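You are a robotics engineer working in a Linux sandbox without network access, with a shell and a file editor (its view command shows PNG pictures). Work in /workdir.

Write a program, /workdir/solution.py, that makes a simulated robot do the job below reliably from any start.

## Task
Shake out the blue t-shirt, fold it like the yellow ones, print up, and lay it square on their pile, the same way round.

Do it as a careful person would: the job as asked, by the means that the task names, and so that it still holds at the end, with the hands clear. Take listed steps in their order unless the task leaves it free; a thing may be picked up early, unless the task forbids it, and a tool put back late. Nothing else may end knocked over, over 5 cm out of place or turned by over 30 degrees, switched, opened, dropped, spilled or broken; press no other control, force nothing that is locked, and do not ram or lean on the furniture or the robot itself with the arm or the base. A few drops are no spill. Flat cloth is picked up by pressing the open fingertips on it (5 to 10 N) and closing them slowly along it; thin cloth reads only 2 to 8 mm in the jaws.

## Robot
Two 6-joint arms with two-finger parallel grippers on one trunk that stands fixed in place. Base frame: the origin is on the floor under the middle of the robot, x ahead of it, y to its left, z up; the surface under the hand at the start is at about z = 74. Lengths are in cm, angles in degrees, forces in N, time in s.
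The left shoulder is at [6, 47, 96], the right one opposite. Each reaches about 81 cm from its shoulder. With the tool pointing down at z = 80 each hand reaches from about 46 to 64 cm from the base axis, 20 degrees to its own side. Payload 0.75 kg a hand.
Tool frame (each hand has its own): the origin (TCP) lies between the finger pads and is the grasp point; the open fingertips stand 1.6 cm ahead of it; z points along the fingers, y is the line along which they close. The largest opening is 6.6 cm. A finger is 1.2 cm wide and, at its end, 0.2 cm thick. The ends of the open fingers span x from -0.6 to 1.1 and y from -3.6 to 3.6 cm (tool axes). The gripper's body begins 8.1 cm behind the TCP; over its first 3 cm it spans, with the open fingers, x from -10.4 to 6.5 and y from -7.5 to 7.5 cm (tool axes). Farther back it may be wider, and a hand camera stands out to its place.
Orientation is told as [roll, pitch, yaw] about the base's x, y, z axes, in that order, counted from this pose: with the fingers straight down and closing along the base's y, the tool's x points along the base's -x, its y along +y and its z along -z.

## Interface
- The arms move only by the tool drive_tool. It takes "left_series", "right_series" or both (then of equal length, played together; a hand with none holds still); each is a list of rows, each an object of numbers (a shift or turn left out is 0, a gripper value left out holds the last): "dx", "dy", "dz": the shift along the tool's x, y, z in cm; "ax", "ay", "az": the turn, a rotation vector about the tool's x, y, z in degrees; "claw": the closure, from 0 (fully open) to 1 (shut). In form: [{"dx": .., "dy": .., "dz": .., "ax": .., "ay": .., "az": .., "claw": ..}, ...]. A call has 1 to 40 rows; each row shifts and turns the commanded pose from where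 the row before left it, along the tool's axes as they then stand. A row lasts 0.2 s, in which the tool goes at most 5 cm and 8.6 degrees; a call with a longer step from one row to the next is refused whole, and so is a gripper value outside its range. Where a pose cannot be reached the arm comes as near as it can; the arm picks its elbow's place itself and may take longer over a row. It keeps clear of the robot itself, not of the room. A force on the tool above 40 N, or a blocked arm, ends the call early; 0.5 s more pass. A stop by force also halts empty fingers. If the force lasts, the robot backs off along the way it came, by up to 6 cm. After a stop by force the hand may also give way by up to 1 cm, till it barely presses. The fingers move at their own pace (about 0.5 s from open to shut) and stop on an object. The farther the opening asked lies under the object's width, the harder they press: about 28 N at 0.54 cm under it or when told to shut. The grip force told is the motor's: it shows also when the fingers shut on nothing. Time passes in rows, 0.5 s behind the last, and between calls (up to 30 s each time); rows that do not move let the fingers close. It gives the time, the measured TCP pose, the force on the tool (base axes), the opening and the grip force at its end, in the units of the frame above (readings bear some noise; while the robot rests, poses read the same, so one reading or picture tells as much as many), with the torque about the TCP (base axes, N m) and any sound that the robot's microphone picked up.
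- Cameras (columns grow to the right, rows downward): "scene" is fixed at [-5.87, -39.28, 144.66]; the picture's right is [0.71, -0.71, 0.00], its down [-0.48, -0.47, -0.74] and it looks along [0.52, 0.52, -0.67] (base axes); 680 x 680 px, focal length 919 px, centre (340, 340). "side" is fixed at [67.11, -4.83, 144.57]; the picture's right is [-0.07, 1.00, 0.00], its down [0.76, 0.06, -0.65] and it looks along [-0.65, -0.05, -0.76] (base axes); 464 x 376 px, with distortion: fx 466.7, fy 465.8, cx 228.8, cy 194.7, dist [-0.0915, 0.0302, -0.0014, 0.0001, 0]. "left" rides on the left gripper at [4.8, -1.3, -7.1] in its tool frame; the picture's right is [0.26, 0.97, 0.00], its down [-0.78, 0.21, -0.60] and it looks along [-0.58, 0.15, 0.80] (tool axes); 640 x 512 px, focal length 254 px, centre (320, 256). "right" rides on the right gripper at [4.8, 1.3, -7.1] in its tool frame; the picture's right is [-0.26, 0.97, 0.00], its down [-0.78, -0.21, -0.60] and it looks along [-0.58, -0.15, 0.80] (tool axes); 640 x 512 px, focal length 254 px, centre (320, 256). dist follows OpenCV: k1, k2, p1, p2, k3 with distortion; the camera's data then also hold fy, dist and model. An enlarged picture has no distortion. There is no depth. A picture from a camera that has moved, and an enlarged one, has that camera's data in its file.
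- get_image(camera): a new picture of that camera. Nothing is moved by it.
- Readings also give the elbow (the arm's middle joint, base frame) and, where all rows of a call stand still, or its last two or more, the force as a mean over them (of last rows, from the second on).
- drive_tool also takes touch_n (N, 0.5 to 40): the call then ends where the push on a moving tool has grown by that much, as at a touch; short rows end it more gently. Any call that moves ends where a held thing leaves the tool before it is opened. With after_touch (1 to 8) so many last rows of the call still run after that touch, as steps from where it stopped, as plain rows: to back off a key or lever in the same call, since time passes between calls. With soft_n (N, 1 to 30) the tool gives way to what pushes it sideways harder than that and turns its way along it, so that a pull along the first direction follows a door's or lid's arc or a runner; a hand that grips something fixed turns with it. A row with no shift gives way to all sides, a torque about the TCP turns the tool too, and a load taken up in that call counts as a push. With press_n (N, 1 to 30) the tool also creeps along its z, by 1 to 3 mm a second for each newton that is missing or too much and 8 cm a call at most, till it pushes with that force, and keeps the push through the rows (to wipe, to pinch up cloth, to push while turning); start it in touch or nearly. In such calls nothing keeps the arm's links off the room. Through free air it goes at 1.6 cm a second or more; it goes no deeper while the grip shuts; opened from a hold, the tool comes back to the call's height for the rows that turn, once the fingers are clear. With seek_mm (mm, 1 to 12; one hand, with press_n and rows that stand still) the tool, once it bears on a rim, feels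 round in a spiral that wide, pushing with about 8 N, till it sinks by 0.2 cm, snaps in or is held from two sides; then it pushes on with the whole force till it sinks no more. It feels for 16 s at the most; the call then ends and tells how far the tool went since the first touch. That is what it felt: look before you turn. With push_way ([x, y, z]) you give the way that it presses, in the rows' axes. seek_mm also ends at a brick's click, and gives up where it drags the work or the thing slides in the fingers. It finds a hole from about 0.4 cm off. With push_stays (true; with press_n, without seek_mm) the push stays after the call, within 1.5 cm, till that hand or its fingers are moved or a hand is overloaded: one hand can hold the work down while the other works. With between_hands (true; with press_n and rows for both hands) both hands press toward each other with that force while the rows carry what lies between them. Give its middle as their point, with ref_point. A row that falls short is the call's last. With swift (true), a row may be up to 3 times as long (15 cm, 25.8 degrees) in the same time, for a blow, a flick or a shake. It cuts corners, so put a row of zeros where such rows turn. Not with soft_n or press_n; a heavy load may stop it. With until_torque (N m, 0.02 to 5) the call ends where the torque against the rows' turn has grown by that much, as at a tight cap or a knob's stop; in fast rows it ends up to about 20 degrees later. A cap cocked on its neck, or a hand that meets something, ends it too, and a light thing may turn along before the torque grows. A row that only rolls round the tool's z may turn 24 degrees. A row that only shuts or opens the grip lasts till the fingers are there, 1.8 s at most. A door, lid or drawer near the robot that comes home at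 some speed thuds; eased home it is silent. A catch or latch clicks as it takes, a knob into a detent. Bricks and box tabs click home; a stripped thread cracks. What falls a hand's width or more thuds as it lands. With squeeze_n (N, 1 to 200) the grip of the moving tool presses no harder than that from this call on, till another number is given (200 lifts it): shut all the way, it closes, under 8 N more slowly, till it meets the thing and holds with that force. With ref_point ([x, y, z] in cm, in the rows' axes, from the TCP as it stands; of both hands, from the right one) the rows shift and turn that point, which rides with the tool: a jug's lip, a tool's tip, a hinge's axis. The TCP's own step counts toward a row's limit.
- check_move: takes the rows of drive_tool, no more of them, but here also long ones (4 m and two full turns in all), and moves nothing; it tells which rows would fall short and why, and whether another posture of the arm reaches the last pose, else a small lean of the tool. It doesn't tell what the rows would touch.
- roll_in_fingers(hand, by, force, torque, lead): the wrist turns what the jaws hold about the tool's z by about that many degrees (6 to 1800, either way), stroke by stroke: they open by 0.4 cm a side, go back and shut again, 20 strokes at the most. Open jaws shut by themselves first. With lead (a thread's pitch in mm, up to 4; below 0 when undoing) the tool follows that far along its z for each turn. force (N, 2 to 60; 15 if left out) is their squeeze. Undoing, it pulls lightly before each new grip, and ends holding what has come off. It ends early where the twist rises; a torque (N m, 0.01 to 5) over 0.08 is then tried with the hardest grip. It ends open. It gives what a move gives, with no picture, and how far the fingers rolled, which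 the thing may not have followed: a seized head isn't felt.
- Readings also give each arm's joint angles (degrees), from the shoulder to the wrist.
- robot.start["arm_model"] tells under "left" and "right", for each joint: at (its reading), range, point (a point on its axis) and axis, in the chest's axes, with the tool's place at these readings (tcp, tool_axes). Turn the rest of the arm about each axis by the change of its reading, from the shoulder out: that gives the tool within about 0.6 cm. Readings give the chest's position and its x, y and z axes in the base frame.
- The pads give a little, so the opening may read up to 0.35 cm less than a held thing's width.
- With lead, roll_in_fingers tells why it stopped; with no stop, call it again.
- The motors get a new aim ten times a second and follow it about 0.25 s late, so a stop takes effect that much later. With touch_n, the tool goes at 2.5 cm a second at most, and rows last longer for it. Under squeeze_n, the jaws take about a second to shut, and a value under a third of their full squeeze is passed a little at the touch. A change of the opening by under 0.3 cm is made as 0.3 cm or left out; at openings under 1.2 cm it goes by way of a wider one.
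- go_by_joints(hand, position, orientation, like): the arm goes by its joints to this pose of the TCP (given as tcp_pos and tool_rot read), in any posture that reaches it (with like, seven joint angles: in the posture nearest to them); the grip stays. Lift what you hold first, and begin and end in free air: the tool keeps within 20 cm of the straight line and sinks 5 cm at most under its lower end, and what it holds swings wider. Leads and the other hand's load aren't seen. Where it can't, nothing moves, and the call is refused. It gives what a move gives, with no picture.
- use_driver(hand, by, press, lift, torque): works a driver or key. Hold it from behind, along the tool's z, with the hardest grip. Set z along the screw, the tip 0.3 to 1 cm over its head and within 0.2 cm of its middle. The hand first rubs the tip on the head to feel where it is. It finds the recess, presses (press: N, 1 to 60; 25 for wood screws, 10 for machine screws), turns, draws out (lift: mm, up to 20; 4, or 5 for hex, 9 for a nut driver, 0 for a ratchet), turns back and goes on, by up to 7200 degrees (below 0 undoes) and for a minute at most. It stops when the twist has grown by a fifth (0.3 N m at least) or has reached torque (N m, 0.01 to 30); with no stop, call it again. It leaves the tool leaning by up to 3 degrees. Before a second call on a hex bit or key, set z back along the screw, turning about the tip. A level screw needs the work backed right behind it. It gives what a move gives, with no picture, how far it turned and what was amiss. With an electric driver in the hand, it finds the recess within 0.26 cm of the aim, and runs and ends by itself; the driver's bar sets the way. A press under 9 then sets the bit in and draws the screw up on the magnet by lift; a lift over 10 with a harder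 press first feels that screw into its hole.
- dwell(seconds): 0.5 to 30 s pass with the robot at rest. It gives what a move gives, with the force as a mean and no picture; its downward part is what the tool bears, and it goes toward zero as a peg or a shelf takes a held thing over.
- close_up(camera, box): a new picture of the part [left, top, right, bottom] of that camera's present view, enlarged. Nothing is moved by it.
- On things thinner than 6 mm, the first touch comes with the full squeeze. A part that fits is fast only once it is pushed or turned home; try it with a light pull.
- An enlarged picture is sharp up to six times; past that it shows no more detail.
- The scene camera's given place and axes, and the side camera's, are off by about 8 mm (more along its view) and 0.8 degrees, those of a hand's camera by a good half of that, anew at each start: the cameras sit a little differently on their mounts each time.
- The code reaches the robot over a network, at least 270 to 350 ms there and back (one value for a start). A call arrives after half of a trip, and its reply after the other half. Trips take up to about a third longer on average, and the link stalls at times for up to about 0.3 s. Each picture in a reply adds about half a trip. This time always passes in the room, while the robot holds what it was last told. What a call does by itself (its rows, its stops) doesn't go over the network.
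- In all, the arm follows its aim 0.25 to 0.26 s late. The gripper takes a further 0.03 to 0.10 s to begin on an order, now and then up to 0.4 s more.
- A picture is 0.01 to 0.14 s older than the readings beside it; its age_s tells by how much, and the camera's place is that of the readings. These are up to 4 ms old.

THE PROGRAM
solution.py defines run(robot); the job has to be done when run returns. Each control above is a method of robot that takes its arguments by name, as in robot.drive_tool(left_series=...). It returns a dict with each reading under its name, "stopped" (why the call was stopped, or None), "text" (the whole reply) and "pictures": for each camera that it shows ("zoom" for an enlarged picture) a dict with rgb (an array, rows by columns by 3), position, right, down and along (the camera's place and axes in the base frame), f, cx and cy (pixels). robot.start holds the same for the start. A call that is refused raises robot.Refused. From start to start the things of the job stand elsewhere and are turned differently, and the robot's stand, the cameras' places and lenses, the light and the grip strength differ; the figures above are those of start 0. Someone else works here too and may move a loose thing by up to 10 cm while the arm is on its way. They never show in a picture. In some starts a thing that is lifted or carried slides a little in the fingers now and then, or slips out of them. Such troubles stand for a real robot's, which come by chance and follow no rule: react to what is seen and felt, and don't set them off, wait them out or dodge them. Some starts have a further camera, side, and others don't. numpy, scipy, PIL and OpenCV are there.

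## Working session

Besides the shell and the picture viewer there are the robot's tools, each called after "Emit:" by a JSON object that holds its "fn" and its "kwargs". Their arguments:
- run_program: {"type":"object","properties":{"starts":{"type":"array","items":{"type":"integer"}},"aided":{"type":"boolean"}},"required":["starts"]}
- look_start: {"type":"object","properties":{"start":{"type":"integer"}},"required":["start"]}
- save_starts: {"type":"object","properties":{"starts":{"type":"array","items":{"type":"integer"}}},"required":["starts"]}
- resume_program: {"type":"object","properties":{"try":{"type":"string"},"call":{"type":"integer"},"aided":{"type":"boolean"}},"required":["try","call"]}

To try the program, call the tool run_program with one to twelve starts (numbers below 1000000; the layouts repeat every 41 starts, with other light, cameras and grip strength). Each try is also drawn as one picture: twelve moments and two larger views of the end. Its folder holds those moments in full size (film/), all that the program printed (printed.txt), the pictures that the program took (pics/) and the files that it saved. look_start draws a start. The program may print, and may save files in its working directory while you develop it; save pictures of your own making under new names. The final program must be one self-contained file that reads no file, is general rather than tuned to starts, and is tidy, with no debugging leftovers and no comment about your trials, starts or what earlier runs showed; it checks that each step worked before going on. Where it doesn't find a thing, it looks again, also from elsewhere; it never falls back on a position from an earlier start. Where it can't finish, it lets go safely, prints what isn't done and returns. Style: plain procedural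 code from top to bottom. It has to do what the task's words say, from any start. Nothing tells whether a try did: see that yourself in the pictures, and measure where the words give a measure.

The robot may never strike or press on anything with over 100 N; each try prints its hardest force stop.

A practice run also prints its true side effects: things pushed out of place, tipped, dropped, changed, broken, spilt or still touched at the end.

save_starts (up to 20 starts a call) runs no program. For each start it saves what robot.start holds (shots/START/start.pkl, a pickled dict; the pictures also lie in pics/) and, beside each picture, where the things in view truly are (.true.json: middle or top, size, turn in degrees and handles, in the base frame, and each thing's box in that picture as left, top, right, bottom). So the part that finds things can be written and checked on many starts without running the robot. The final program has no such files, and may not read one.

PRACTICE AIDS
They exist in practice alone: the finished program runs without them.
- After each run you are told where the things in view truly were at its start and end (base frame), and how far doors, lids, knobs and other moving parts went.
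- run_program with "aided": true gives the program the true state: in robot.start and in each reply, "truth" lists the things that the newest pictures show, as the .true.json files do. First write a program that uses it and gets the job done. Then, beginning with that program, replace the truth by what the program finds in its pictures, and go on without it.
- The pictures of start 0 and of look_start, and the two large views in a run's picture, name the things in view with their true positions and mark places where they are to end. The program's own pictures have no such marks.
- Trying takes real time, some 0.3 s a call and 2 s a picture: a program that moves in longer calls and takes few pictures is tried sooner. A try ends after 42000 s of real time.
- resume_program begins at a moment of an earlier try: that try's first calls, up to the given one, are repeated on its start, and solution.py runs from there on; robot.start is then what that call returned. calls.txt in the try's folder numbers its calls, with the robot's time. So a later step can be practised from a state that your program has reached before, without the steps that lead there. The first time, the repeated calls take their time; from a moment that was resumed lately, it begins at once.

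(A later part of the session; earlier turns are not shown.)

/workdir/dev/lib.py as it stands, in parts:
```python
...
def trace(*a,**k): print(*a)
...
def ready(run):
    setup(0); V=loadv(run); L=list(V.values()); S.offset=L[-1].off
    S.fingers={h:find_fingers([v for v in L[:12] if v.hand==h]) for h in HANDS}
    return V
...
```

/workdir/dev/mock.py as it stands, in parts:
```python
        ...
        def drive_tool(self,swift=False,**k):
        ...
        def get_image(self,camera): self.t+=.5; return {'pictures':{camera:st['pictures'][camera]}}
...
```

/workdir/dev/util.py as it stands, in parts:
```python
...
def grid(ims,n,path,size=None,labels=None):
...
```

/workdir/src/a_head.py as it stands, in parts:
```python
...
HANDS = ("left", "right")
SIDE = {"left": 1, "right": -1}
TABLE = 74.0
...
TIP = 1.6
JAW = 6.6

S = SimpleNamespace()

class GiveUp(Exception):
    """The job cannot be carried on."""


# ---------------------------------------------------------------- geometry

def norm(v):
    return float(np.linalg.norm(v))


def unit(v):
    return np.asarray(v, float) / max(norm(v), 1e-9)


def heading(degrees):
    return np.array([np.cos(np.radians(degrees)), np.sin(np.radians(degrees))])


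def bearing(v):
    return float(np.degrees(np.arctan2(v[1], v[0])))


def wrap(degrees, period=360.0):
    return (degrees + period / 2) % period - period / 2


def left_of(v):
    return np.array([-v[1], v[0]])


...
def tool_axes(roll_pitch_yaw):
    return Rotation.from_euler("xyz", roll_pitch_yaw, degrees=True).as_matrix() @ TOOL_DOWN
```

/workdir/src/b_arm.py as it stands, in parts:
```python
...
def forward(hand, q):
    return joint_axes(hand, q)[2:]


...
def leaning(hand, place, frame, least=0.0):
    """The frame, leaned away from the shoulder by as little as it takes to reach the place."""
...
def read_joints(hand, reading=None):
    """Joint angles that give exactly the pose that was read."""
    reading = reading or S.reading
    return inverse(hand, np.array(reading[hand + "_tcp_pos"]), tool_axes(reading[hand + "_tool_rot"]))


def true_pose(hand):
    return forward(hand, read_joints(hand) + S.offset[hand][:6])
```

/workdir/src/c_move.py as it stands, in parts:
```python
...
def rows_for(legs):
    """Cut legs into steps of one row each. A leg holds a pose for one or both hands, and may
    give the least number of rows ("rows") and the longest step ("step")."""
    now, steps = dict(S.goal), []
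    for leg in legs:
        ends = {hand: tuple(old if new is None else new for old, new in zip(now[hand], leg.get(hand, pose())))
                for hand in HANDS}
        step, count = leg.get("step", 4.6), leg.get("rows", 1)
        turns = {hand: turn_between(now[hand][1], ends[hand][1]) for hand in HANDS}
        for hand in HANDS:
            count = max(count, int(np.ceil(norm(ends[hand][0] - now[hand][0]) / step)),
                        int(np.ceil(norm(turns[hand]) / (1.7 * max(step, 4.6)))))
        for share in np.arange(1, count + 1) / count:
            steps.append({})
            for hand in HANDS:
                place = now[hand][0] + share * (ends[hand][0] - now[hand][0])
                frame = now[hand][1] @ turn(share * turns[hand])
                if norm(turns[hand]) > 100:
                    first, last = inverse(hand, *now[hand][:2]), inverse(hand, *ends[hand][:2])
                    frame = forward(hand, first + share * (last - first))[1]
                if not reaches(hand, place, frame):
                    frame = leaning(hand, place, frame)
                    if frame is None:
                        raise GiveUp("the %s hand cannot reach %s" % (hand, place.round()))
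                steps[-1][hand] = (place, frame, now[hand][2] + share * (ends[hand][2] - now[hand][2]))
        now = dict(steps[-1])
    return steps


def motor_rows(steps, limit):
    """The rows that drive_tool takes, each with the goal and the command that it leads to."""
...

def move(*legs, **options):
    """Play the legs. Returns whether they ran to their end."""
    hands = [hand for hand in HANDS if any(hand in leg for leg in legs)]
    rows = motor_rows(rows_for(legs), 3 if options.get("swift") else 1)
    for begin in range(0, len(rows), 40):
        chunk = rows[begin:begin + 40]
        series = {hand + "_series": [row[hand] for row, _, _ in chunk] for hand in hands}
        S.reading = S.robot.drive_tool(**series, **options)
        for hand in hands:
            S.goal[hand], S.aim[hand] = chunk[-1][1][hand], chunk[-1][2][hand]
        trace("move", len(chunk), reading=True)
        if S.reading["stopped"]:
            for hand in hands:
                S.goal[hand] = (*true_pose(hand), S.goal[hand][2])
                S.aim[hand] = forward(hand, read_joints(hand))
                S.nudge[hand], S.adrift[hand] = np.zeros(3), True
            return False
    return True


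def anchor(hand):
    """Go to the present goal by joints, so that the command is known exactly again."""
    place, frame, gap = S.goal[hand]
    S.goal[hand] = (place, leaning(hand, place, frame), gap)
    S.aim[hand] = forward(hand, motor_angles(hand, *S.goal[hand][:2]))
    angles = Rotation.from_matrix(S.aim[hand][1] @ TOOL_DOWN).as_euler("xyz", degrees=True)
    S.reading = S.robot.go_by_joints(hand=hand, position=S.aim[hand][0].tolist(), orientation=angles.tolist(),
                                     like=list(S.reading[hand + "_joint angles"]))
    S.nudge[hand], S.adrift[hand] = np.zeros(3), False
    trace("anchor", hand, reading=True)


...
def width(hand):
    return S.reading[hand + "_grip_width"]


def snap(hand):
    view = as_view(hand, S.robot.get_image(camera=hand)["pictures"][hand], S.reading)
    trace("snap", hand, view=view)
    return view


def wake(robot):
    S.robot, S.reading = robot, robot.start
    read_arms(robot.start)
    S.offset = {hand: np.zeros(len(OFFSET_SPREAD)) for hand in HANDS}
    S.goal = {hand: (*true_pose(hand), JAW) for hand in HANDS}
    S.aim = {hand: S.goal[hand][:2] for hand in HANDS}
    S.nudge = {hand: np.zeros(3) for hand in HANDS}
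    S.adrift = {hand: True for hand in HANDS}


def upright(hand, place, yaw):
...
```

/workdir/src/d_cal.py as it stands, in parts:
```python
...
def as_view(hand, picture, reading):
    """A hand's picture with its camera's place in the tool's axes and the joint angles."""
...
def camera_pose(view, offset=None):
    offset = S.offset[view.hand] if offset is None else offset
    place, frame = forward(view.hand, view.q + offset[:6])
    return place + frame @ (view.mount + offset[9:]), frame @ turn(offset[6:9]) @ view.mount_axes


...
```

View /workdir/v/a.jpg

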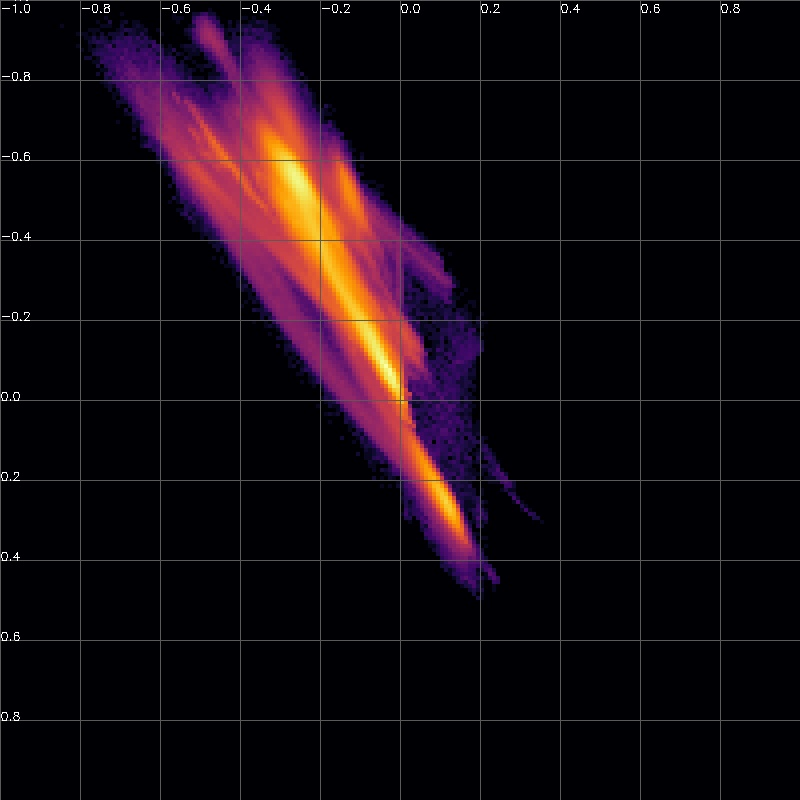

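```bash
cd /workdir; cat > src/e_see.py <<'E'
# ---------------------------------------------------------------- seeing

SCALE = 5
ORIGIN = np.array([8.0, -70.0])
GRID = ORIGIN + np.stack(np.mgrid[:85 * SCALE, :135 * SCALE], axis=-1) / SCALE
UNSEEN, BLUE, YELLOW, RED, GREEN, WOOD = range(6)


def disc(radius):
    size = 2 * int(round(radius * SCALE)) + 1
    return cv2.getStructuringElement(cv2.MORPH_ELLIPSE, (size, size))


def grown(mask, by):
    return cv2.morphologyEx(mask.astype(np.uint8), cv2.MORPH_DILATE if by > 0 else cv2.MORPH_ERODE, disc(abs(by))) > 0


def area(mask):
    return mask.sum() / SCALE ** 2


def largest(mask):
    labels, count = ndimage.label(mask)
    return labels == 1 + np.bincount(labels.ravel())[1:].argmax() if count else mask


def value_at(chart, points):
    return ndimage.map_coordinates(chart.astype(np.float32), np.moveaxis((points - ORIGIN) * SCALE, -1, 0), order=1)


def colours(view):
    """Each pixel's colour class. Grey and dark pixels may be the robot itself, and tell nothing."""
    r, g, b = np.moveaxis(cv2.GaussianBlur(view.rgb.astype(np.float32) + 1, (0, 0), 0.7), 2, 0)
    cold, fresh = (b - r) / (b + r), (g - r) / (g + r)
    blue = cv2.morphologyEx(((cold > 0.1) & (b - r > 12)).astype(np.uint8), cv2.MORPH_OPEN, np.ones((2, 2)))
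    blue = (cv2.dilate(blue, np.ones((3, 3))) > 0) & (cold > -0.1)
    warm = (cold < -0.24) & (r > 55)
    return np.select([blue, (fresh > 0.04) & (cold < -0.08) & (g > 80), warm & (fresh < 0.66 * cold),
                      warm & (fresh > 0.33 * cold) & (cold < -0.33) & (r < 248), warm],
                     [BLUE, GREEN, RED, YELLOW, WOOD], UNSEEN).astype(np.uint8)


def from_above(view, picture, height):
    """A picture as it falls on the level plane at this height over the table."""
    place, axes = camera_pose(view)
    rays = ((GRID - place[:2]) @ axes[:2] + (TABLE + height - place[2]) * axes[2]).astype(np.float32)
    pixels = (view.f * rays[..., :2] / np.maximum(rays[..., 2:], 1e-3) + view.centre).astype(np.float32)
    return cv2.remap(picture, np.clip(pixels, -9, 9999), None, cv2.INTER_NEAREST)


def classes_at(views, height):
    for view in views:
        if not hasattr(view, "classes"):
            view.classes = colours(view)
    return np.array([from_above(view, view.classes, height) for view in views])


def find_cloth(views, colour, height):
    """Where the views agree on a shirt of this colour at this height, and where its print shows."""
    classes = classes_at(views, height)
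    inside, outside = np.zeros(GRID.shape[:2], int), np.zeros(GRID.shape[:2], int)
    for chart in classes:
        cloth = grown(grown(chart == colour, -0.2), 0.2)
        ink = grown(grown(chart == RED, -0.4), 0.6) | (chart == GREEN)
        labels, count = ndimage.label(ink)
        for label in 1 + np.flatnonzero(np.bincount(labels.ravel())[1:] > 12):
            rim = chart[grown(labels == label, 0.6) & (labels != label)]
            if (rim == colour).sum() > max(0.25 * (rim != UNSEEN).sum(), (rim == BLUE + YELLOW - colour).sum()):
                cloth |= labels == label
        cloth = ndimage.binary_fill_holes(grown(grown(cloth, 0.4), -0.4))
        inside += cloth
        outside += ~cloth & (chart != UNSEEN)
    cloth = ndimage.binary_fill_holes(largest(grown(grown((inside > 0) & (outside == 0), -0.4), 0.4)))
    ink = cloth & ((classes == RED).sum(0) > 0.5 * (classes != UNSEEN).sum(0))
    return cloth, grown(grown(ink, -0.4), 0.4), inside + outside


def outline(mask):
    """The mask's border as points a quarter of a centimetre apart, anticlockwise."""
    border = max(cv2.findContours(mask.astype(np.uint8), cv2.RETR_EXTERNAL, cv2.CHAIN_APPROX_NONE)[0], key=len)
    points = ndimage.gaussian_filter1d(ORIGIN + border[::-1, 0, ::-1] / SCALE, 1.0, axis=0, mode="wrap")
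    if (points[:, 0] * np.roll(points[:, 1], -1) - points[:, 1] * np.roll(points[:, 0], -1)).sum() < 0:
        points = points[::-1]
    way = np.r_[0, np.cumsum(np.linalg.norm(np.diff(points, axis=0), axis=1))]
    return np.stack([np.interp(np.arange(0, way[-1], 0.25), way, column) for column in points.T], axis=1)


def find_corners(mask):
    """The outline's corners: place, way out, and the share of a disc round them that is cloth."""
    points, kernel = outline(mask), disc(3.0).astype(np.float32)
    share = cv2.filter2D(mask.astype(np.float32), -1, kernel / kernel.sum())
    shares = ndimage.gaussian_filter1d(value_at(share, points), 1.0, mode="wrap")
    corners = []
    for index in np.flatnonzero((shares == ndimage.minimum_filter1d(shares, 21, mode="wrap")) & (shares < 0.43)):
        near = GRID[mask & (np.linalg.norm(GRID - points[index], axis=2) < 3.0)]
        corners.append(SimpleNamespace(place=points[index], out=unit(points[index] - near.mean(0)),
                                       share=shares[index], index=index))
    return corners
E
cd dev; cat >> lib.py <<'E'
def show(views,mask=None,marks=(),height=0.2,box=(14,76,-48,40),lines=(),ink=None):
    ims=np.array([from_above(v,np.dstack([v.rgb,(colours(v)>0).astype(np.uint8)]),height) for v in views]).astype(np.float32)
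    w=ims[...,3:]+1e-3*(ims[...,:3].sum(-1,keepdims=True)>0); im=((ims[...,:3]*w).sum(0)/(w.sum(0)+1e-9)).astype(np.uint8).copy()
    px=lambda p:tuple(int(round(x)) for x in ((np.array(p)[:2]-ORIGIN)*SCALE)[::-1])
    for m,c in((mask,(255,255,255)),(ink,(0,255,0))):
        if m is not None: cv2.drawContours(im,cv2.findContours(m.astype(np.uint8),cv2.RETR_LIST,1)[0],-1,c,1)
    for m in marks: cv2.circle(im,px(m),3,(255,0,255),-1)
    for l in lines:
        for a,b in zip(l[:-1],l[1:]): cv2.line(im,px(a),px(b),(0,255,255),1)
    i0,j0=((np.array(box[::2])-ORIGIN)*SCALE).astype(int); i1,j1=((np.array(box[1::2])-ORIGIN)*SCALE).astype(int)
    return im[i0:i1,j0:j1][::-1,::-1].copy()
E
cat > t7.py <<'E'
from lib import *
ims=[];lab=[]
for s in [0,2,4,6,10,11,13,15,17,18,19,27]:
    V=list(ready(f'005_start{s}').values()); t=time.time()
    vs=V[12:16]; m,ink,n=find_cloth(vs,BLUE,0.3); cs=find_corners(m)
    ims.append(show(vs,m,[c.place for c in cs],lines=[[c.place,c.place+3*c.out] for c in cs],box=(16,60,-36,20),ink=ink)); lab.append(s)
    P=[[t for t in v.truth if 'yellow' in t['name'] and t['foot_top_z'][1]>77] for v in V]
    print(s,round(area(m)),round(time.time()-t,1),[(i,p[0]['centre'][:2],p[0]['yaw']) for i,p in enumerate(P) if p and (i==0 or not P[i-1] or p[0]['centre']!=P[i-1][0]['centre'])][:4])
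grid(ims,4,'/workdir/v/a.jpg',size=450,labels=lab)
E
python3 t7.py
```

```text
0 218 0.3 [(0, [45.3, 36.2], -76.0), (18, [45.3, 36.2], -76.0)]
2 219 0.3 [(0, [40.9, 21.7], -80.0), (16, [38.7, 23.1], -99.0)]
4 276 0.3 [(0, [41.5, 29.5], -115.0)]
6 171 0.3 [(0, [45.4, 25.1], -89.0)]
10 234 0.3 [(0, [40.7, 26.5], -100.0)]
11 164 0.3 [(0, [45.4, 30.3], -84.0)]
13 281 0.3 [(0, [45.6, 32.0], -86.0)]
15 261 0.3 [(0, [45.5, 21.5], -96.0), (16, [45.5, 21.6], -98.0)]
17 224 0.3 [(0, [45.7, 29.7], -75.0)]
18 197 0.3 [(0, [45.5, 38.2], -85.0)]
19 227 0.3 [(0, [45.9, 31.1], -78.0)]
27 222 0.3 [(0, [40.4, 28.8], -88.0)]
```

View /workdir/v/a.jpg

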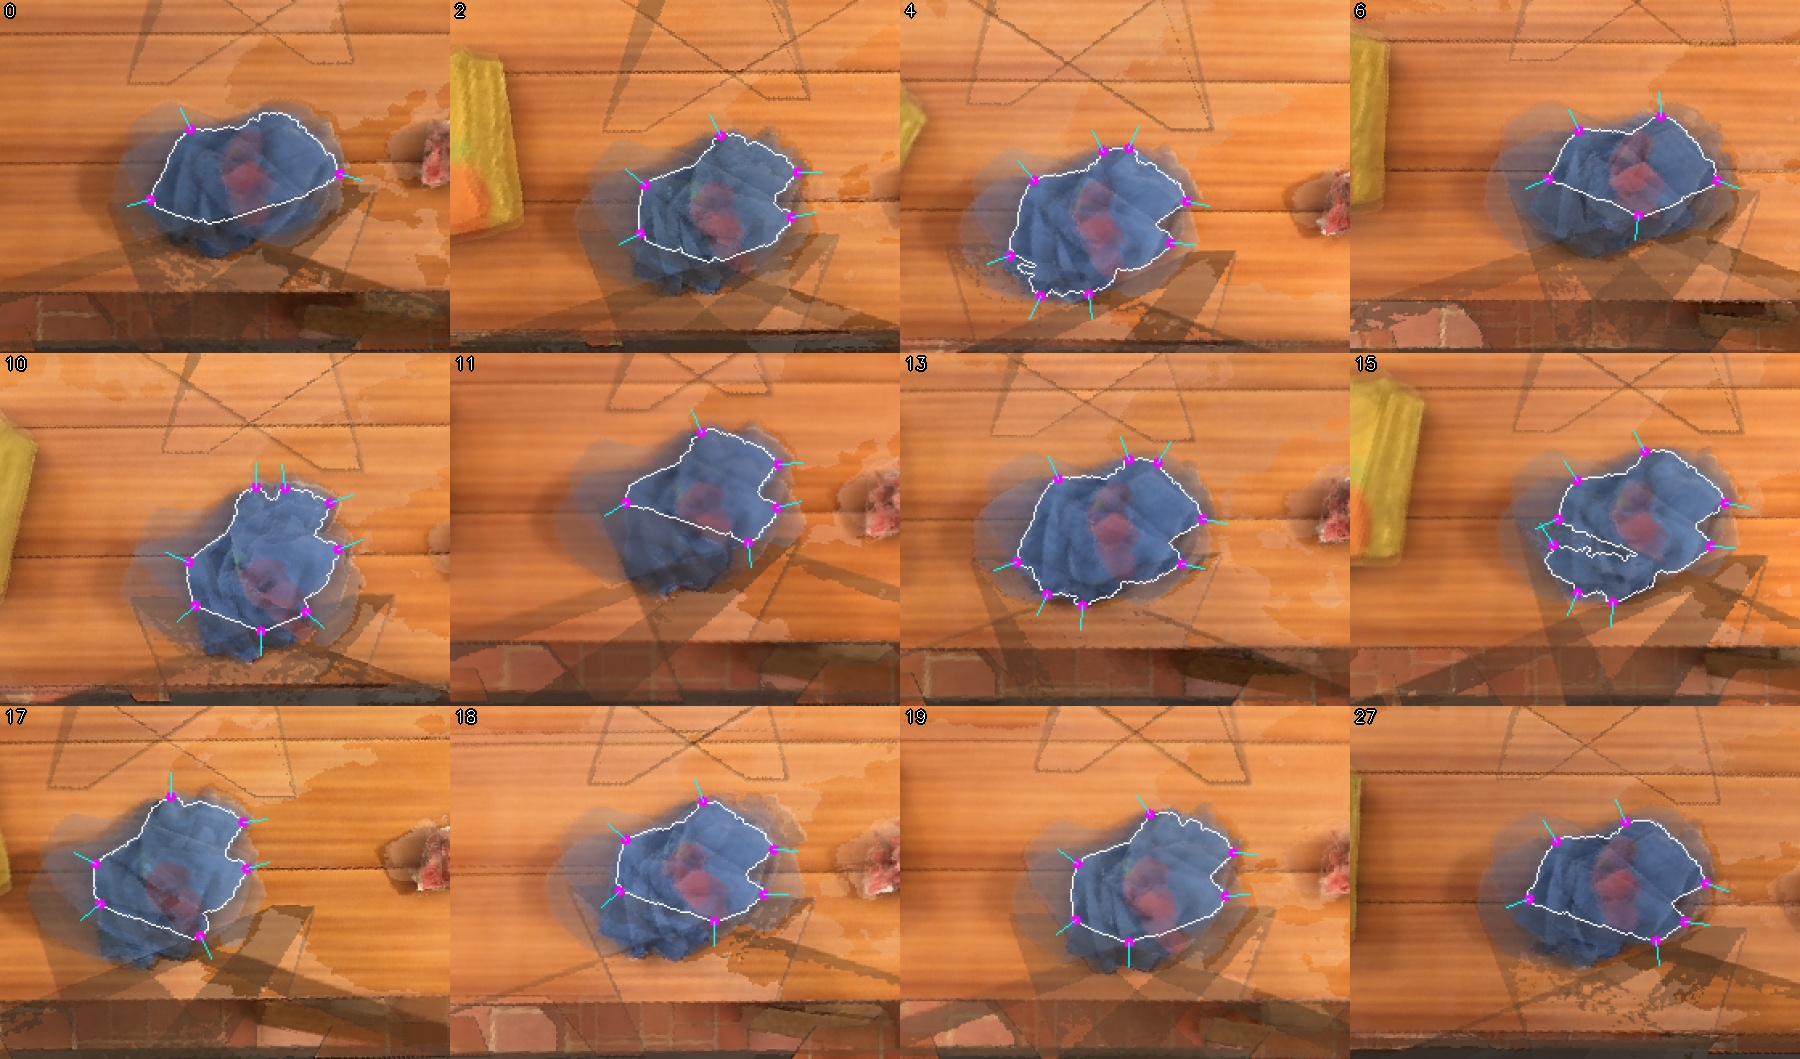

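```bash
cd /workdir; python3 - <<'E'
s=open('src/e_see.py').read()
s=s.replace("""    warm = (cold < -0.24) & (r > 55)
    return np.select([blue, (fresh > 0.04) & (cold < -0.08) & (g > 80), warm & (fresh < 0.66 * cold),
                      warm & (fresh > 0.33 * cold) & (cold < -0.33) & (r < 248), warm],
                     [BLUE, GREEN, RED, YELLOW, WOOD], UNSEEN).astype(np.uint8)""","""    warm = (cold < -0.42) & (r > 60) | (cold < -0.2) & (r > 140)
    return np.select([S.fingers[view.hand], blue, (fresh > 0.04) & (cold < -0.08) & (g > 80),
                      warm & (fresh < 0.66 * cold), warm & (fresh > 0.33 * cold) & (cold < -0.33) & (r < 248), warm],
                     [UNSEEN, BLUE, GREEN, RED, YELLOW, WOOD], UNSEEN).astype(np.uint8)""")
open('src/e_see.py','w').write(s)
E
cd dev; python3 t7.py >/dev/null; cat > t8.py <<'E'
from lib import *
V=list(ready('005_start4').values())
pal=np.array([[0,0,0],[40,80,255],[255,255,0],[255,0,0],[0,255,0],[150,110,70]],np.uint8)
ims=[]
for v in V[0:2]+V[10:16]+V[16:21:2]+V[17:18]:
    ims+=[v.rgb,pal[colours(v)]]
grid(ims,6,'/workdir/v/b.jpg',size=320)
E
python3 t8.py
```

```text
(no output)
```

View /workdir/v/a.jpg

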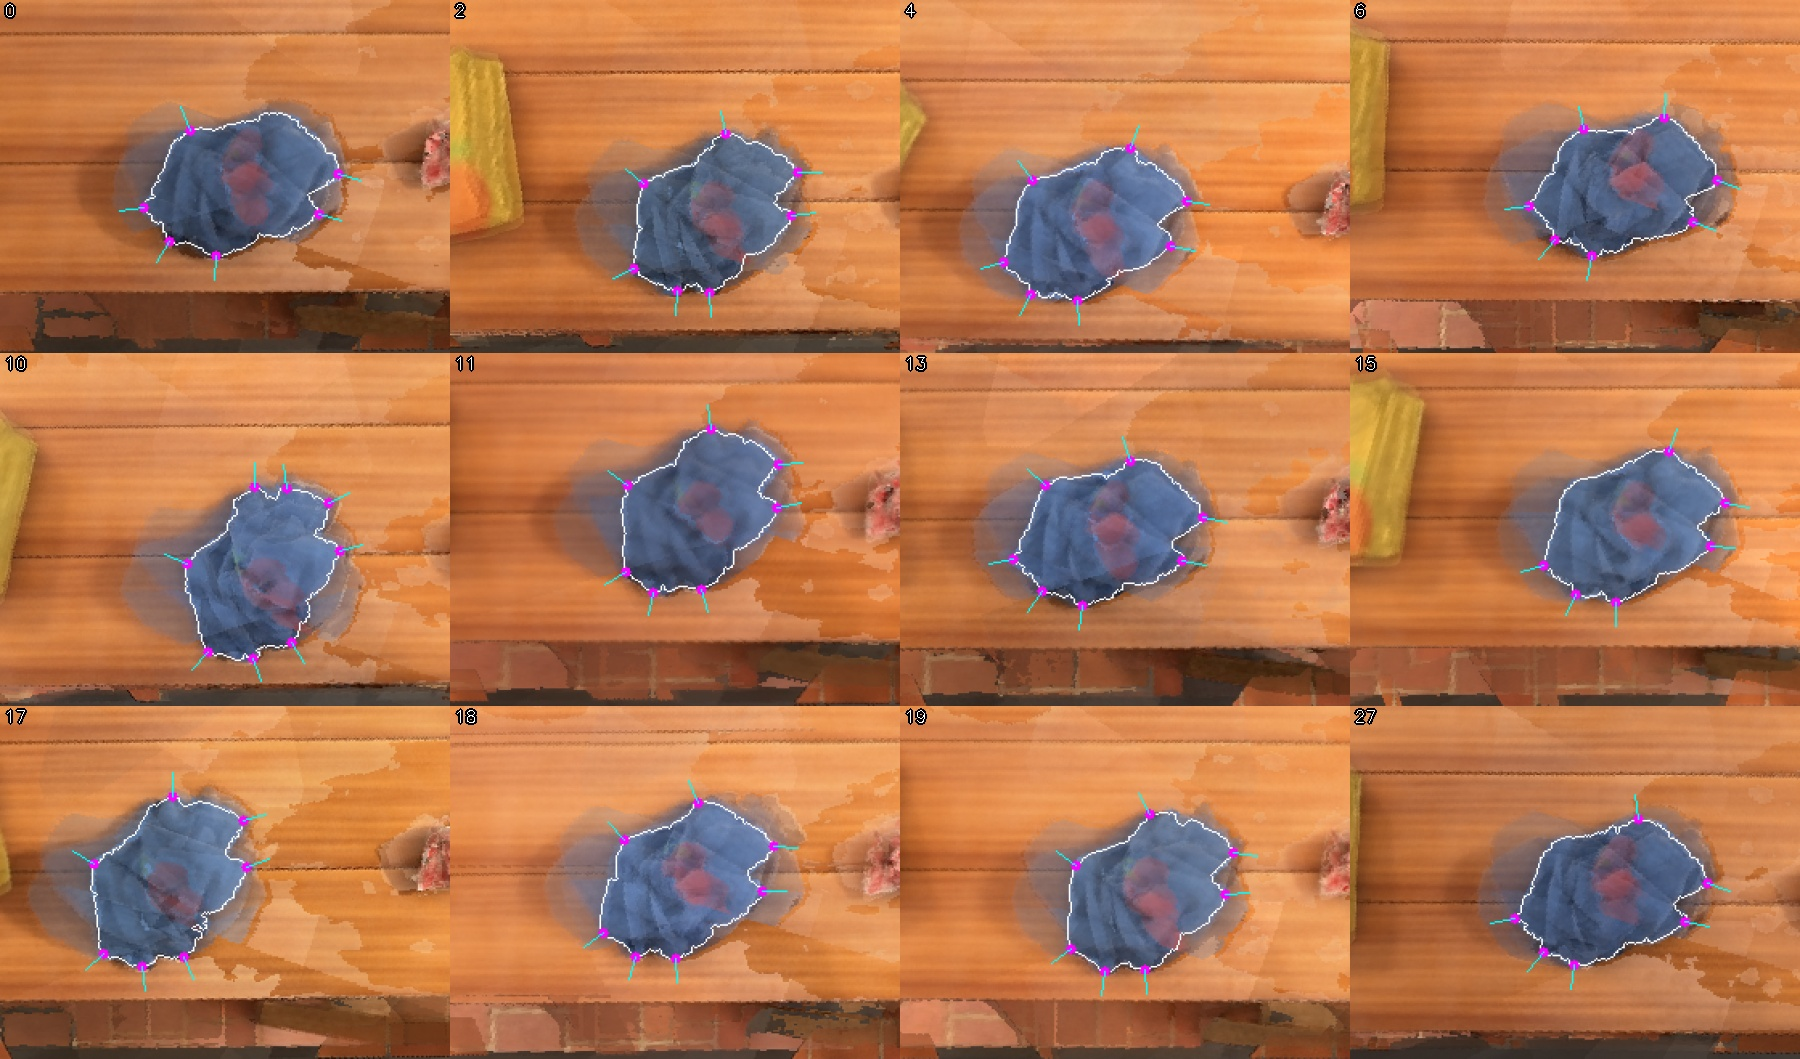

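View /workdir/v/b.jpg

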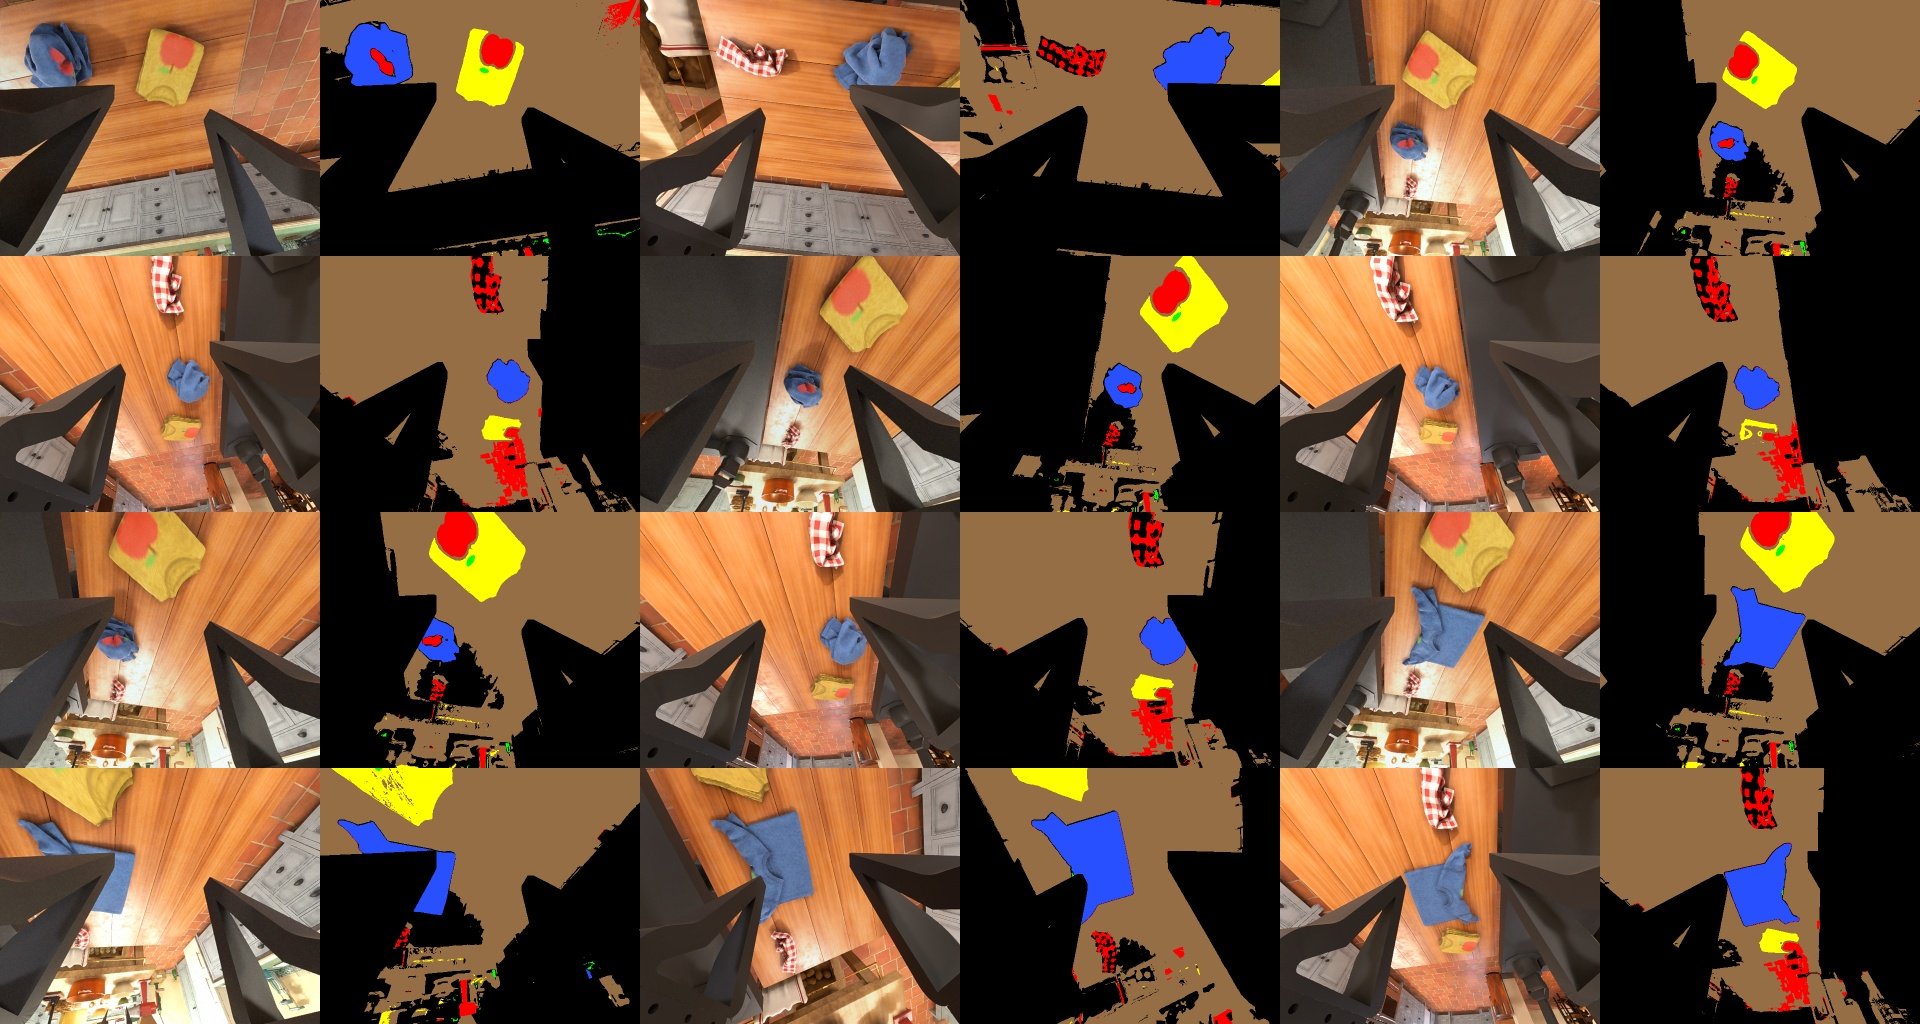

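```bash
cd /workdir/dev; cat > t9.py <<'E'
from lib import *
V=list(ready('005_start4').values()); S.offset={h:np.zeros(12) for h in HANDS}
vv={v.hand:v for v in V}
P=np.stack(np.mgrid[22:73:2.,-42:25:2.],-1); W=np.where(P[...,0]<60,1,.5)
def obl(h,p,f):
    v=vv[h]; C=p+f@v.mount; R=f@v.mount_axes
    d=np.dstack([P,np.full(P.shape[:2],74.)])-C; r=d@R; px=v.f*r[...,:2]/np.maximum(r[...,2:],1e-3)+v.centre
    ok=(px[...,0]>4)&(px[...,0]<636)&(px[...,1]>4)&(px[...,1]<508); px=np.where(ok[...,None],px,0).astype(int)
    ok&=~S.fingers[h][px[...,1],px[...,0]]
    return np.where(ok,np.degrees(np.arctan2(np.hypot(d[...,0],d[...,1]),-d[...,2])),70)
C={h:[] for h in HANDS}
for h in HANDS:
  for x in range(28,66,4):
    for y in ([6,10,14,18] if h=='left' else [-18,-22,-26,-30]):
      for z in (106,112,118,122):
        for yaw in (-150,-120,-90,-60,-30,0,30,60,90):
            p=np.array([x,y,z],float); f=leaning(h,p,tool_axes([0,0,yaw*SIDE[h]]))
            if f is not None and -f[2,2]>.75: C[h].append(((x,y,z,yaw),obl(h,p,f)))
A={h:np.array([c[1] for c in C[h]]) for h in HANDS}
for name,ok in(('any',lambda a,b:True),('same yaw',lambda a,b:a[3]==b[3])):
  best=[]
  for rep in range(25):
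    sel=[(h,np.random.randint(len(C[h]))) for h in HANDS*2]
    for it in range(12):
        k=it%4; h=sel[k][0]; rest=np.min([A[a][b] for i,(a,b) in enumerate(sel) if i!=k],0)
        sc=((np.minimum(A[h],rest)**2)*W).mean((1,2))
        if it>3: sc=sc+np.array([0 if ok(c[0],C[h][sel[(k+2)%4][1]][0]) else 1e4 for c in C[h]])
        sel[k]=(h,sc.argmin())
    m=np.min([A[a][b] for a,b in sel],0); best.append((round(sc.min()**.5,1),round(m.max()),[C[a][b][0] for a,b in sel]))
  print(name); [print(b) for b in sorted(set(map(lambda b:(b[0],b[1],tuple(b[2])),best)))[:5]]
for sel in ([(32,14,114,0),(32,-24,118,0),(50,14,108,0),(52,-24,112,0)],[(34,12,114,-30),(34,-24,118,-30),(54,12,108,-30),(56,-24,112,-30)]):
    m=np.min([obl(h,np.array(s[:3],float),leaning(h,np.array(s[:3],float),tool_axes([0,0,s[3]*SIDE[h]]))) for h,s in zip(HANDS*2,sel)],0); print(sel,((m**2*W).mean())**.5,m.max())
E
time python3 t9.py
```

```text
any
(np.float64(12.6), 28, ((32, 6, 122, 90), (32, -30, 122, 90), (56, 18, 118, 60), (52, -26, 122, 90)))
(np.float64(12.6), 28, ((32, 6, 122, 90), (52, -26, 122, 90), (56, 18, 118, 60), (32, -30, 122, 90)))
(np.float64(12.6), 28, ((56, 18, 118, 60), (32, -30, 122, 90), (32, 6, 122, 90), (52, -26, 122, 90)))
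(np.float64(12.6), 28, ((56, 18, 118, 60), (52, -26, 122, 90), (32, 6, 122, 90), (32, -30, 122, 90)))
(np.float64(12.9), 28, ((52, 10, 118, 90), (52, -30, 122, 90), (36, 14, 122, 60), (32, -22, 122, 90)))
same yaw
(np.float64(12.7), 28, ((32, 6, 122, 90), (52, -26, 122, 90), (52, 18, 118, 90), (32, -30, 122, 90)))
(np.float64(12.7), 28, ((32, 10, 122, 60), (36, -30, 122, 90), (56, 18, 118, 60), (52, -26, 122, 90)))
(np.float64(12.7), 28, ((32, 10, 122, 90), (32, -30, 122, 90), (52, 18, 118, 90), (52, -26, 122, 90)))
(np.float64(12.7), 28, ((52, 18, 118, 90), (32, -30, 122, 90), (32, 6, 122, 90), (52, -26, 122, 90)))
(np.float64(12.7), 28, ((52, 18, 118, 90), (32, -30, 122, 90), (32, 10, 122, 90), (52, -26, 122, 90)))
[(32, 14, 114, 0), (32, -24, 118, 0), (50, 14, 108, 0), (52, -24, 112, 0)] 18.79971138293431 70.0
[(34, 12, 114, -30), (34, -24, 118, -30), (54, 12, 108, -30), (56, -24, 112, -30)] 20.085097401308243 70.0
real	0m6.337s
user	0m5.921s
sys	0m0.620s
```

```bash
cd /workdir; python3 - <<'E'
s=open('src/c_move.py').read()
a=s.index('def move('); b=s.index('def anchor(')
s=s[:a]+'''def move(*legs, **options):
    """Play the legs. Raises Mishap if they are cut short or a hand loses the cloth."""
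    hands = [hand for hand in HANDS if any(hand in leg for leg in legs)]
    rows = motor_rows(rows_for(legs), 3 if options.get("swift") else 1)
    for begin in range(0, len(rows), 40):
        chunk = rows[begin:begin + 40]
        series = {hand + "_series": [row[hand] for row, _, _ in chunk] for hand in hands}
        S.reading = S.robot.drive_tool(**series, **options)
        for hand in hands:
            S.goal[hand], S.aim[hand] = chunk[-1][1][hand], chunk[-1][2][hand]
        trace("move", len(chunk), reading=True)
        astray = any(norm(true_pose(hand)[0] - S.goal[hand][0]) > 6.0 for hand in hands)
        if S.reading["stopped"] or "out of reach" in S.reading["text"] or astray:
            for hand in hands:
                S.goal[hand] = (*true_pose(hand), 0.0 if hand in S.holding else width(hand))
                S.aim[hand] = forward(hand, read_joints(hand))
                S.nudge[hand], S.adrift[hand] = np.zeros(3), True
            raise Mishap(S.reading["stopped"] or "an arm fell short")
        if any(width(hand) < HELD for hand in S.holding):
            raise Mishap("the cloth slipped out")


'''+s[b:]
s=s.replace("    S.adrift = {hand: True for hand in HANDS}\n","    S.adrift = {hand: True for hand in HANDS}\n    S.holding, S.pile = {}, None\n")
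s=s.replace('''    view = as_view(hand, S.robot.get_image(camera=hand)["pictures"][hand], S.reading)''','''    view = as_view(hand, S.robot.get_image(camera=hand)["pictures"][hand], S.reading)''')
open('src/c_move.py','w').write(s)
s=open('src/a_head.py').read()
s=s.replace('JAW = 6.6\n','JAW = 6.6\nHELD = 0.08\n').replace('''    """The job cannot be carried on."""
''','''    """The job cannot be carried on."""


class Mishap(Exception):
    """A step went wrong; the job goes on from what is seen."""
''')
open('src/a_head.py','w').write(s)
s=open('src/c_move.py').read()
s=s.replace('raise GiveUp("the %s hand cannot reach','raise Mishap("the %s hand cannot reach')
open('src/c_move.py','w').write(s)

s=open('src/e_see.py').read()
a=s.index('def classes_at('); b=s.index('def outline(')
s=s[:a]+'''def classes_at(view, height):
    if not hasattr(view, "classes"):
        view.classes = colours(view)
    return from_above(view, view.classes, height)


def slant(view):
    """By how many degrees the view of each place is off the vertical."""
    place = camera_pose(view)[0]
    return np.degrees(np.arctan2(np.linalg.norm(GRID - place[:2], axis=2), place[2] - TABLE))


def with_print(chart, colour):
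    """The cloth of this colour in one view, with the print that it carries."""
    cloth = grown(grown(chart == colour, -0.2), 0.2)
    labels = ndimage.label(grown(grown(chart == RED, -0.4), 0.6) | (chart == GREEN))[0]
    for label in np.unique(labels[grown(cloth, 0.6)]):
        rim = chart[grown(labels == label, 0.6) & (labels != label)]
        if label and (rim == colour).sum() > max(0.25 * (rim != UNSEEN).sum(), (rim == BLUE + YELLOW - colour).sum()):
            cloth |= grown(labels == label, -0.2)
    return ndimage.binary_fill_holes(grown(grown(cloth, 0.6), -0.6))


def find_cloth(views, colour, height, leeway=9.0):
    """Where the steepest views agree on a shirt of this colour, and where its print shows."""
    charts = np.array([classes_at(view, height) for view in views])
    cloths = np.array([with_print(chart, colour) for chart in charts])
    slants = np.where(cloths | (charts != UNSEEN), [slant(view) for view in views], 999.0)
    counts = slants < np.minimum(slants.min(0) + leeway, 70.0)
    cloth = (counts & cloths).any(0) & ~(counts & ~cloths).any(0)
    cloth = ndimage.binary_fill_holes(largest(grown(grown(cloth, -0.4), 0.4)))
    return cloth, grown(grown(cloth & (counts & (charts == RED)).any(0), -0.4), 0.4)


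'''+s[b:]
a=s.index('def find_corners(')
s=s[:a]+'''def shape_of(mask, ink):
    """A mask with its outline, the outline's normals and how much of a disc round each point is cloth."""
    points, kernel = outline(mask), disc(3.0).astype(np.float32)
    tangents = np.roll(points, -3, axis=0) - np.roll(points, 3, axis=0)
    normals = tangents[:, ::-1] * [1, -1] / (np.linalg.norm(tangents, axis=1, keepdims=True) + 1e-9)
    shares = value_at(cv2.filter2D(mask.astype(np.float32), -1, kernel / kernel.sum()), points)
    return SimpleNamespace(mask=mask, ink=ink, points=points, normals=normals, middle=GRID[mask].mean(0),
                           shares=ndimage.gaussian_filter1d(shares, 1.0, mode="wrap"))


def corner_at(shape, index):
    """A point of the outline with the way out of the cloth."""
    place, cloth = shape.points[index], GRID[shape.mask]
    out = unit(place - cloth[np.linalg.norm(cloth - place, axis=1) < 3.0].mean(0))
    return SimpleNamespace(place=place, out=out, share=shape.shares[index], index=index)


def find_corners(shape):
    sharpest = shape.shares == ndimage.minimum_filter1d(shape.shares, 21, mode="wrap")
    return [corner_at(shape, index) for index in np.flatnonzero(sharpest & (shape.shares < 0.43))]


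def corner_toward(shape, way):
    return corner_at(shape, int((shape.points @ unit(way) - 6.0 * shape.shares).argmax()))


def straight_edge(shape, out, among=True, slack=25):
    """The longest straight stretch of the outline that faces about this way."""
    best = np.zeros(len(shape.points), bool)
    for angle in bearing(out) + np.arange(-slack, slack + 0.5):
        facing, depth = among & (shape.normals @ heading(angle) > 0.75), shape.points @ heading(angle)
        lines = facing & (np.abs(depth - depth[facing][::3, None]) < 0.4)
        if len(lines) and lines.sum(1).max() > best.sum():
            best = lines[lines.sum(1).argmax()]
    if best.sum() < 12:
        raise Mishap("no straight edge where one should be")
    middle = shape.points[best].mean(0)
    normal = np.linalg.svd(shape.points[best] - middle, full_matrices=False)[2][1]
    return SimpleNamespace(middle=middle, out=normal * np.sign(normal @ out), length=0.25 * best.sum())


def find_hem(shape):
    """Two square corners a body's width apart with a straight edge between, or None."""
    corners, found = [c for c in find_corners(shape) if c.share < 0.37], []
    for first in corners:
        for second in corners:
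            width_, along = norm(second.place - first.place), unit(second.place - first.place)
            inward = left_of(along)
            edge = np.roll(shape.points, -first.index, axis=0)[:(second.index - first.index) % len(shape.points) + 1]
            bend = np.abs((edge - first.place) @ inward).max()
            if abs(width_ - BODY_WIDTH) > 3.5 or bend > 2.2:
                continue
            sides = [shape.points[(first.index - 32) % len(shape.points)] - first.place,
                     shape.points[(second.index + 32) % len(shape.points)] - second.place]
            square = min(unit(side) @ inward for side in sides)
            if square > 0.85:
                found.append((bend - 10 * square + 0.3 * abs(width_ - BODY_WIDTH), first, second, inward))
    if not found:
        return None
    _, first, second, inward = min(found, key=lambda entry: entry[0])
    return SimpleNamespace(corners=[first, second], up=inward, middle=(first.place + second.place) / 2)


def find_pile(views):
    """The pile's middle, the way its collars point, its size and its height, or None."""
    mask, ink = find_cloth(views, YELLOW, 4.0, 90.0)
    if area(mask) < 200 or area(ink) < 10:
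        return None
    near = grown(ink, 4.0)
    heights = np.arange(1.5, 9.0, 0.5)
    overlap = [(np.sum([classes_at(view, height)[near] == RED for view in views], axis=0) ** 2).sum()
               / max(np.sum([classes_at(view, height)[near] == RED for view in views]), 1) for height in heights]
    height = float(heights[np.argmax(overlap)])
    mask, ink = find_cloth(views, YELLOW, height - 0.5, 25.0)
    middle, _, angle = cv2.minAreaRect(GRID[mask].astype(np.float32))
    to_collar = np.array(middle) - GRID[ink].mean(0)
    up = max((heading(angle + quarter) for quarter in (0, 90, 180, 270)), key=lambda way: way @ to_collar)
    low, high = np.percentile((GRID[mask] - middle) @ np.array([up, left_of(up)]).T, [0.5, 99.5], axis=0)
    return SimpleNamespace(middle=middle + (low + high) / 2 @ np.array([up, left_of(up)]), up=up, height=height,
                           length=high[0] - low[0], width=high[1] - low[1], mask=mask)


def find_clutter(views):
    """Where red things other than the shirts lie on the table."""
    charts = np.array([classes_at(view, 2.0) for view in views])
    shirts = grown(((charts == BLUE) | (charts == YELLOW)).sum(0) > 0.4 * (charts != UNSEEN).sum(0), 2.0)
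    red = ((charts == RED).sum(0) >= 2) & ((charts == RED).sum(0) > (charts == WOOD).sum(0))
    red &= ~ndimage.binary_fill_holes(shirts) & (GRID[..., 0] > 24) & (np.abs(GRID[..., 1]) < 56) & ~grown(S.pile.mask, 2.0)
    return grown(grown(grown(red, 1.6), -2.0), 1.2)
'''
s=s.replace("UNSEEN, BLUE, YELLOW, RED, GREEN, WOOD = range(6)\n","UNSEEN, BLUE, YELLOW, RED, GREEN, WOOD = range(6)\nBODY_WIDTH = 32.0\n")
open('src/e_see.py','w').write(s)
E
cd dev; cat > t7.py <<'E'
from lib import *
ims=[];lab=[]
for s in [0,2,4,6,10,11,13,15,17,18,19,27]:
    V=list(ready(f'005_start{s}').values()); t=time.time()
    S.pile=p=find_pile(V[:12]); t1=time.time()-t; cl=find_clutter(V[:12])
    tr=[t for v in V[:12] for t in v.truth if 'yellow' in t['name'] and t['foot_top_z'][1]>77][0]
    na=[t for v in V[:12] for t in v.truth if 'napkin' in t['name']][0]
    vs=V[16:]; m,ink=find_cloth(vs,BLUE,0.3); sh=shape_of(m,ink); hem=find_hem(sh)
    print(s,p.middle-tr['centre'][:2],'%.1f'%wrap(bearing(p.up)-90-tr['yaw']),p.height,'%.1f %.1f'%(p.length,p.width),'napkin',GRID[cl][:,1].max().round(1),max(c[1] for c in na['corners']+na['own_corners']),'hem',hem and round(norm(hem.corners[0].place-hem.corners[1].place),1),round(t1,1),round(time.time()-t,1))
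    ims.append(show(vs,m|cl|p.mask,[c.place for c in find_corners(sh)],lines=[[c.place,c.place+3*c.out] for c in (hem.corners if hem else [])],box=(16,66,-50,45),ink=ink)); lab.append(s)
grid(ims,4,'/workdir/v/a.jpg',size=450,labels=lab)
E
python3 t7.py
```

```text
Traceback (most recent call last):
  File "/workdir/dev/t7.py", line 5, in <module>
    S.pile=p=find_pile(V[:12]); t1=time.time()-t; cl=find_clutter(V[:12])
                                                     ~~~~~~~~~~~~^^^^^^^^
  File "/workdir/src/e_see.py", line 183, in find_clutter
    red &= ~ndimage.binary_fill_holes(shirts) & (GRID[..., 0] > 24) & (np.abs(GRID[..., 1]) < 56) & ~grown(S.pile.mask, 2.0)
                                                                                                           ^^^^^^^^^^^
AttributeError: 'NoneType' object has no attribute 'mask'
```

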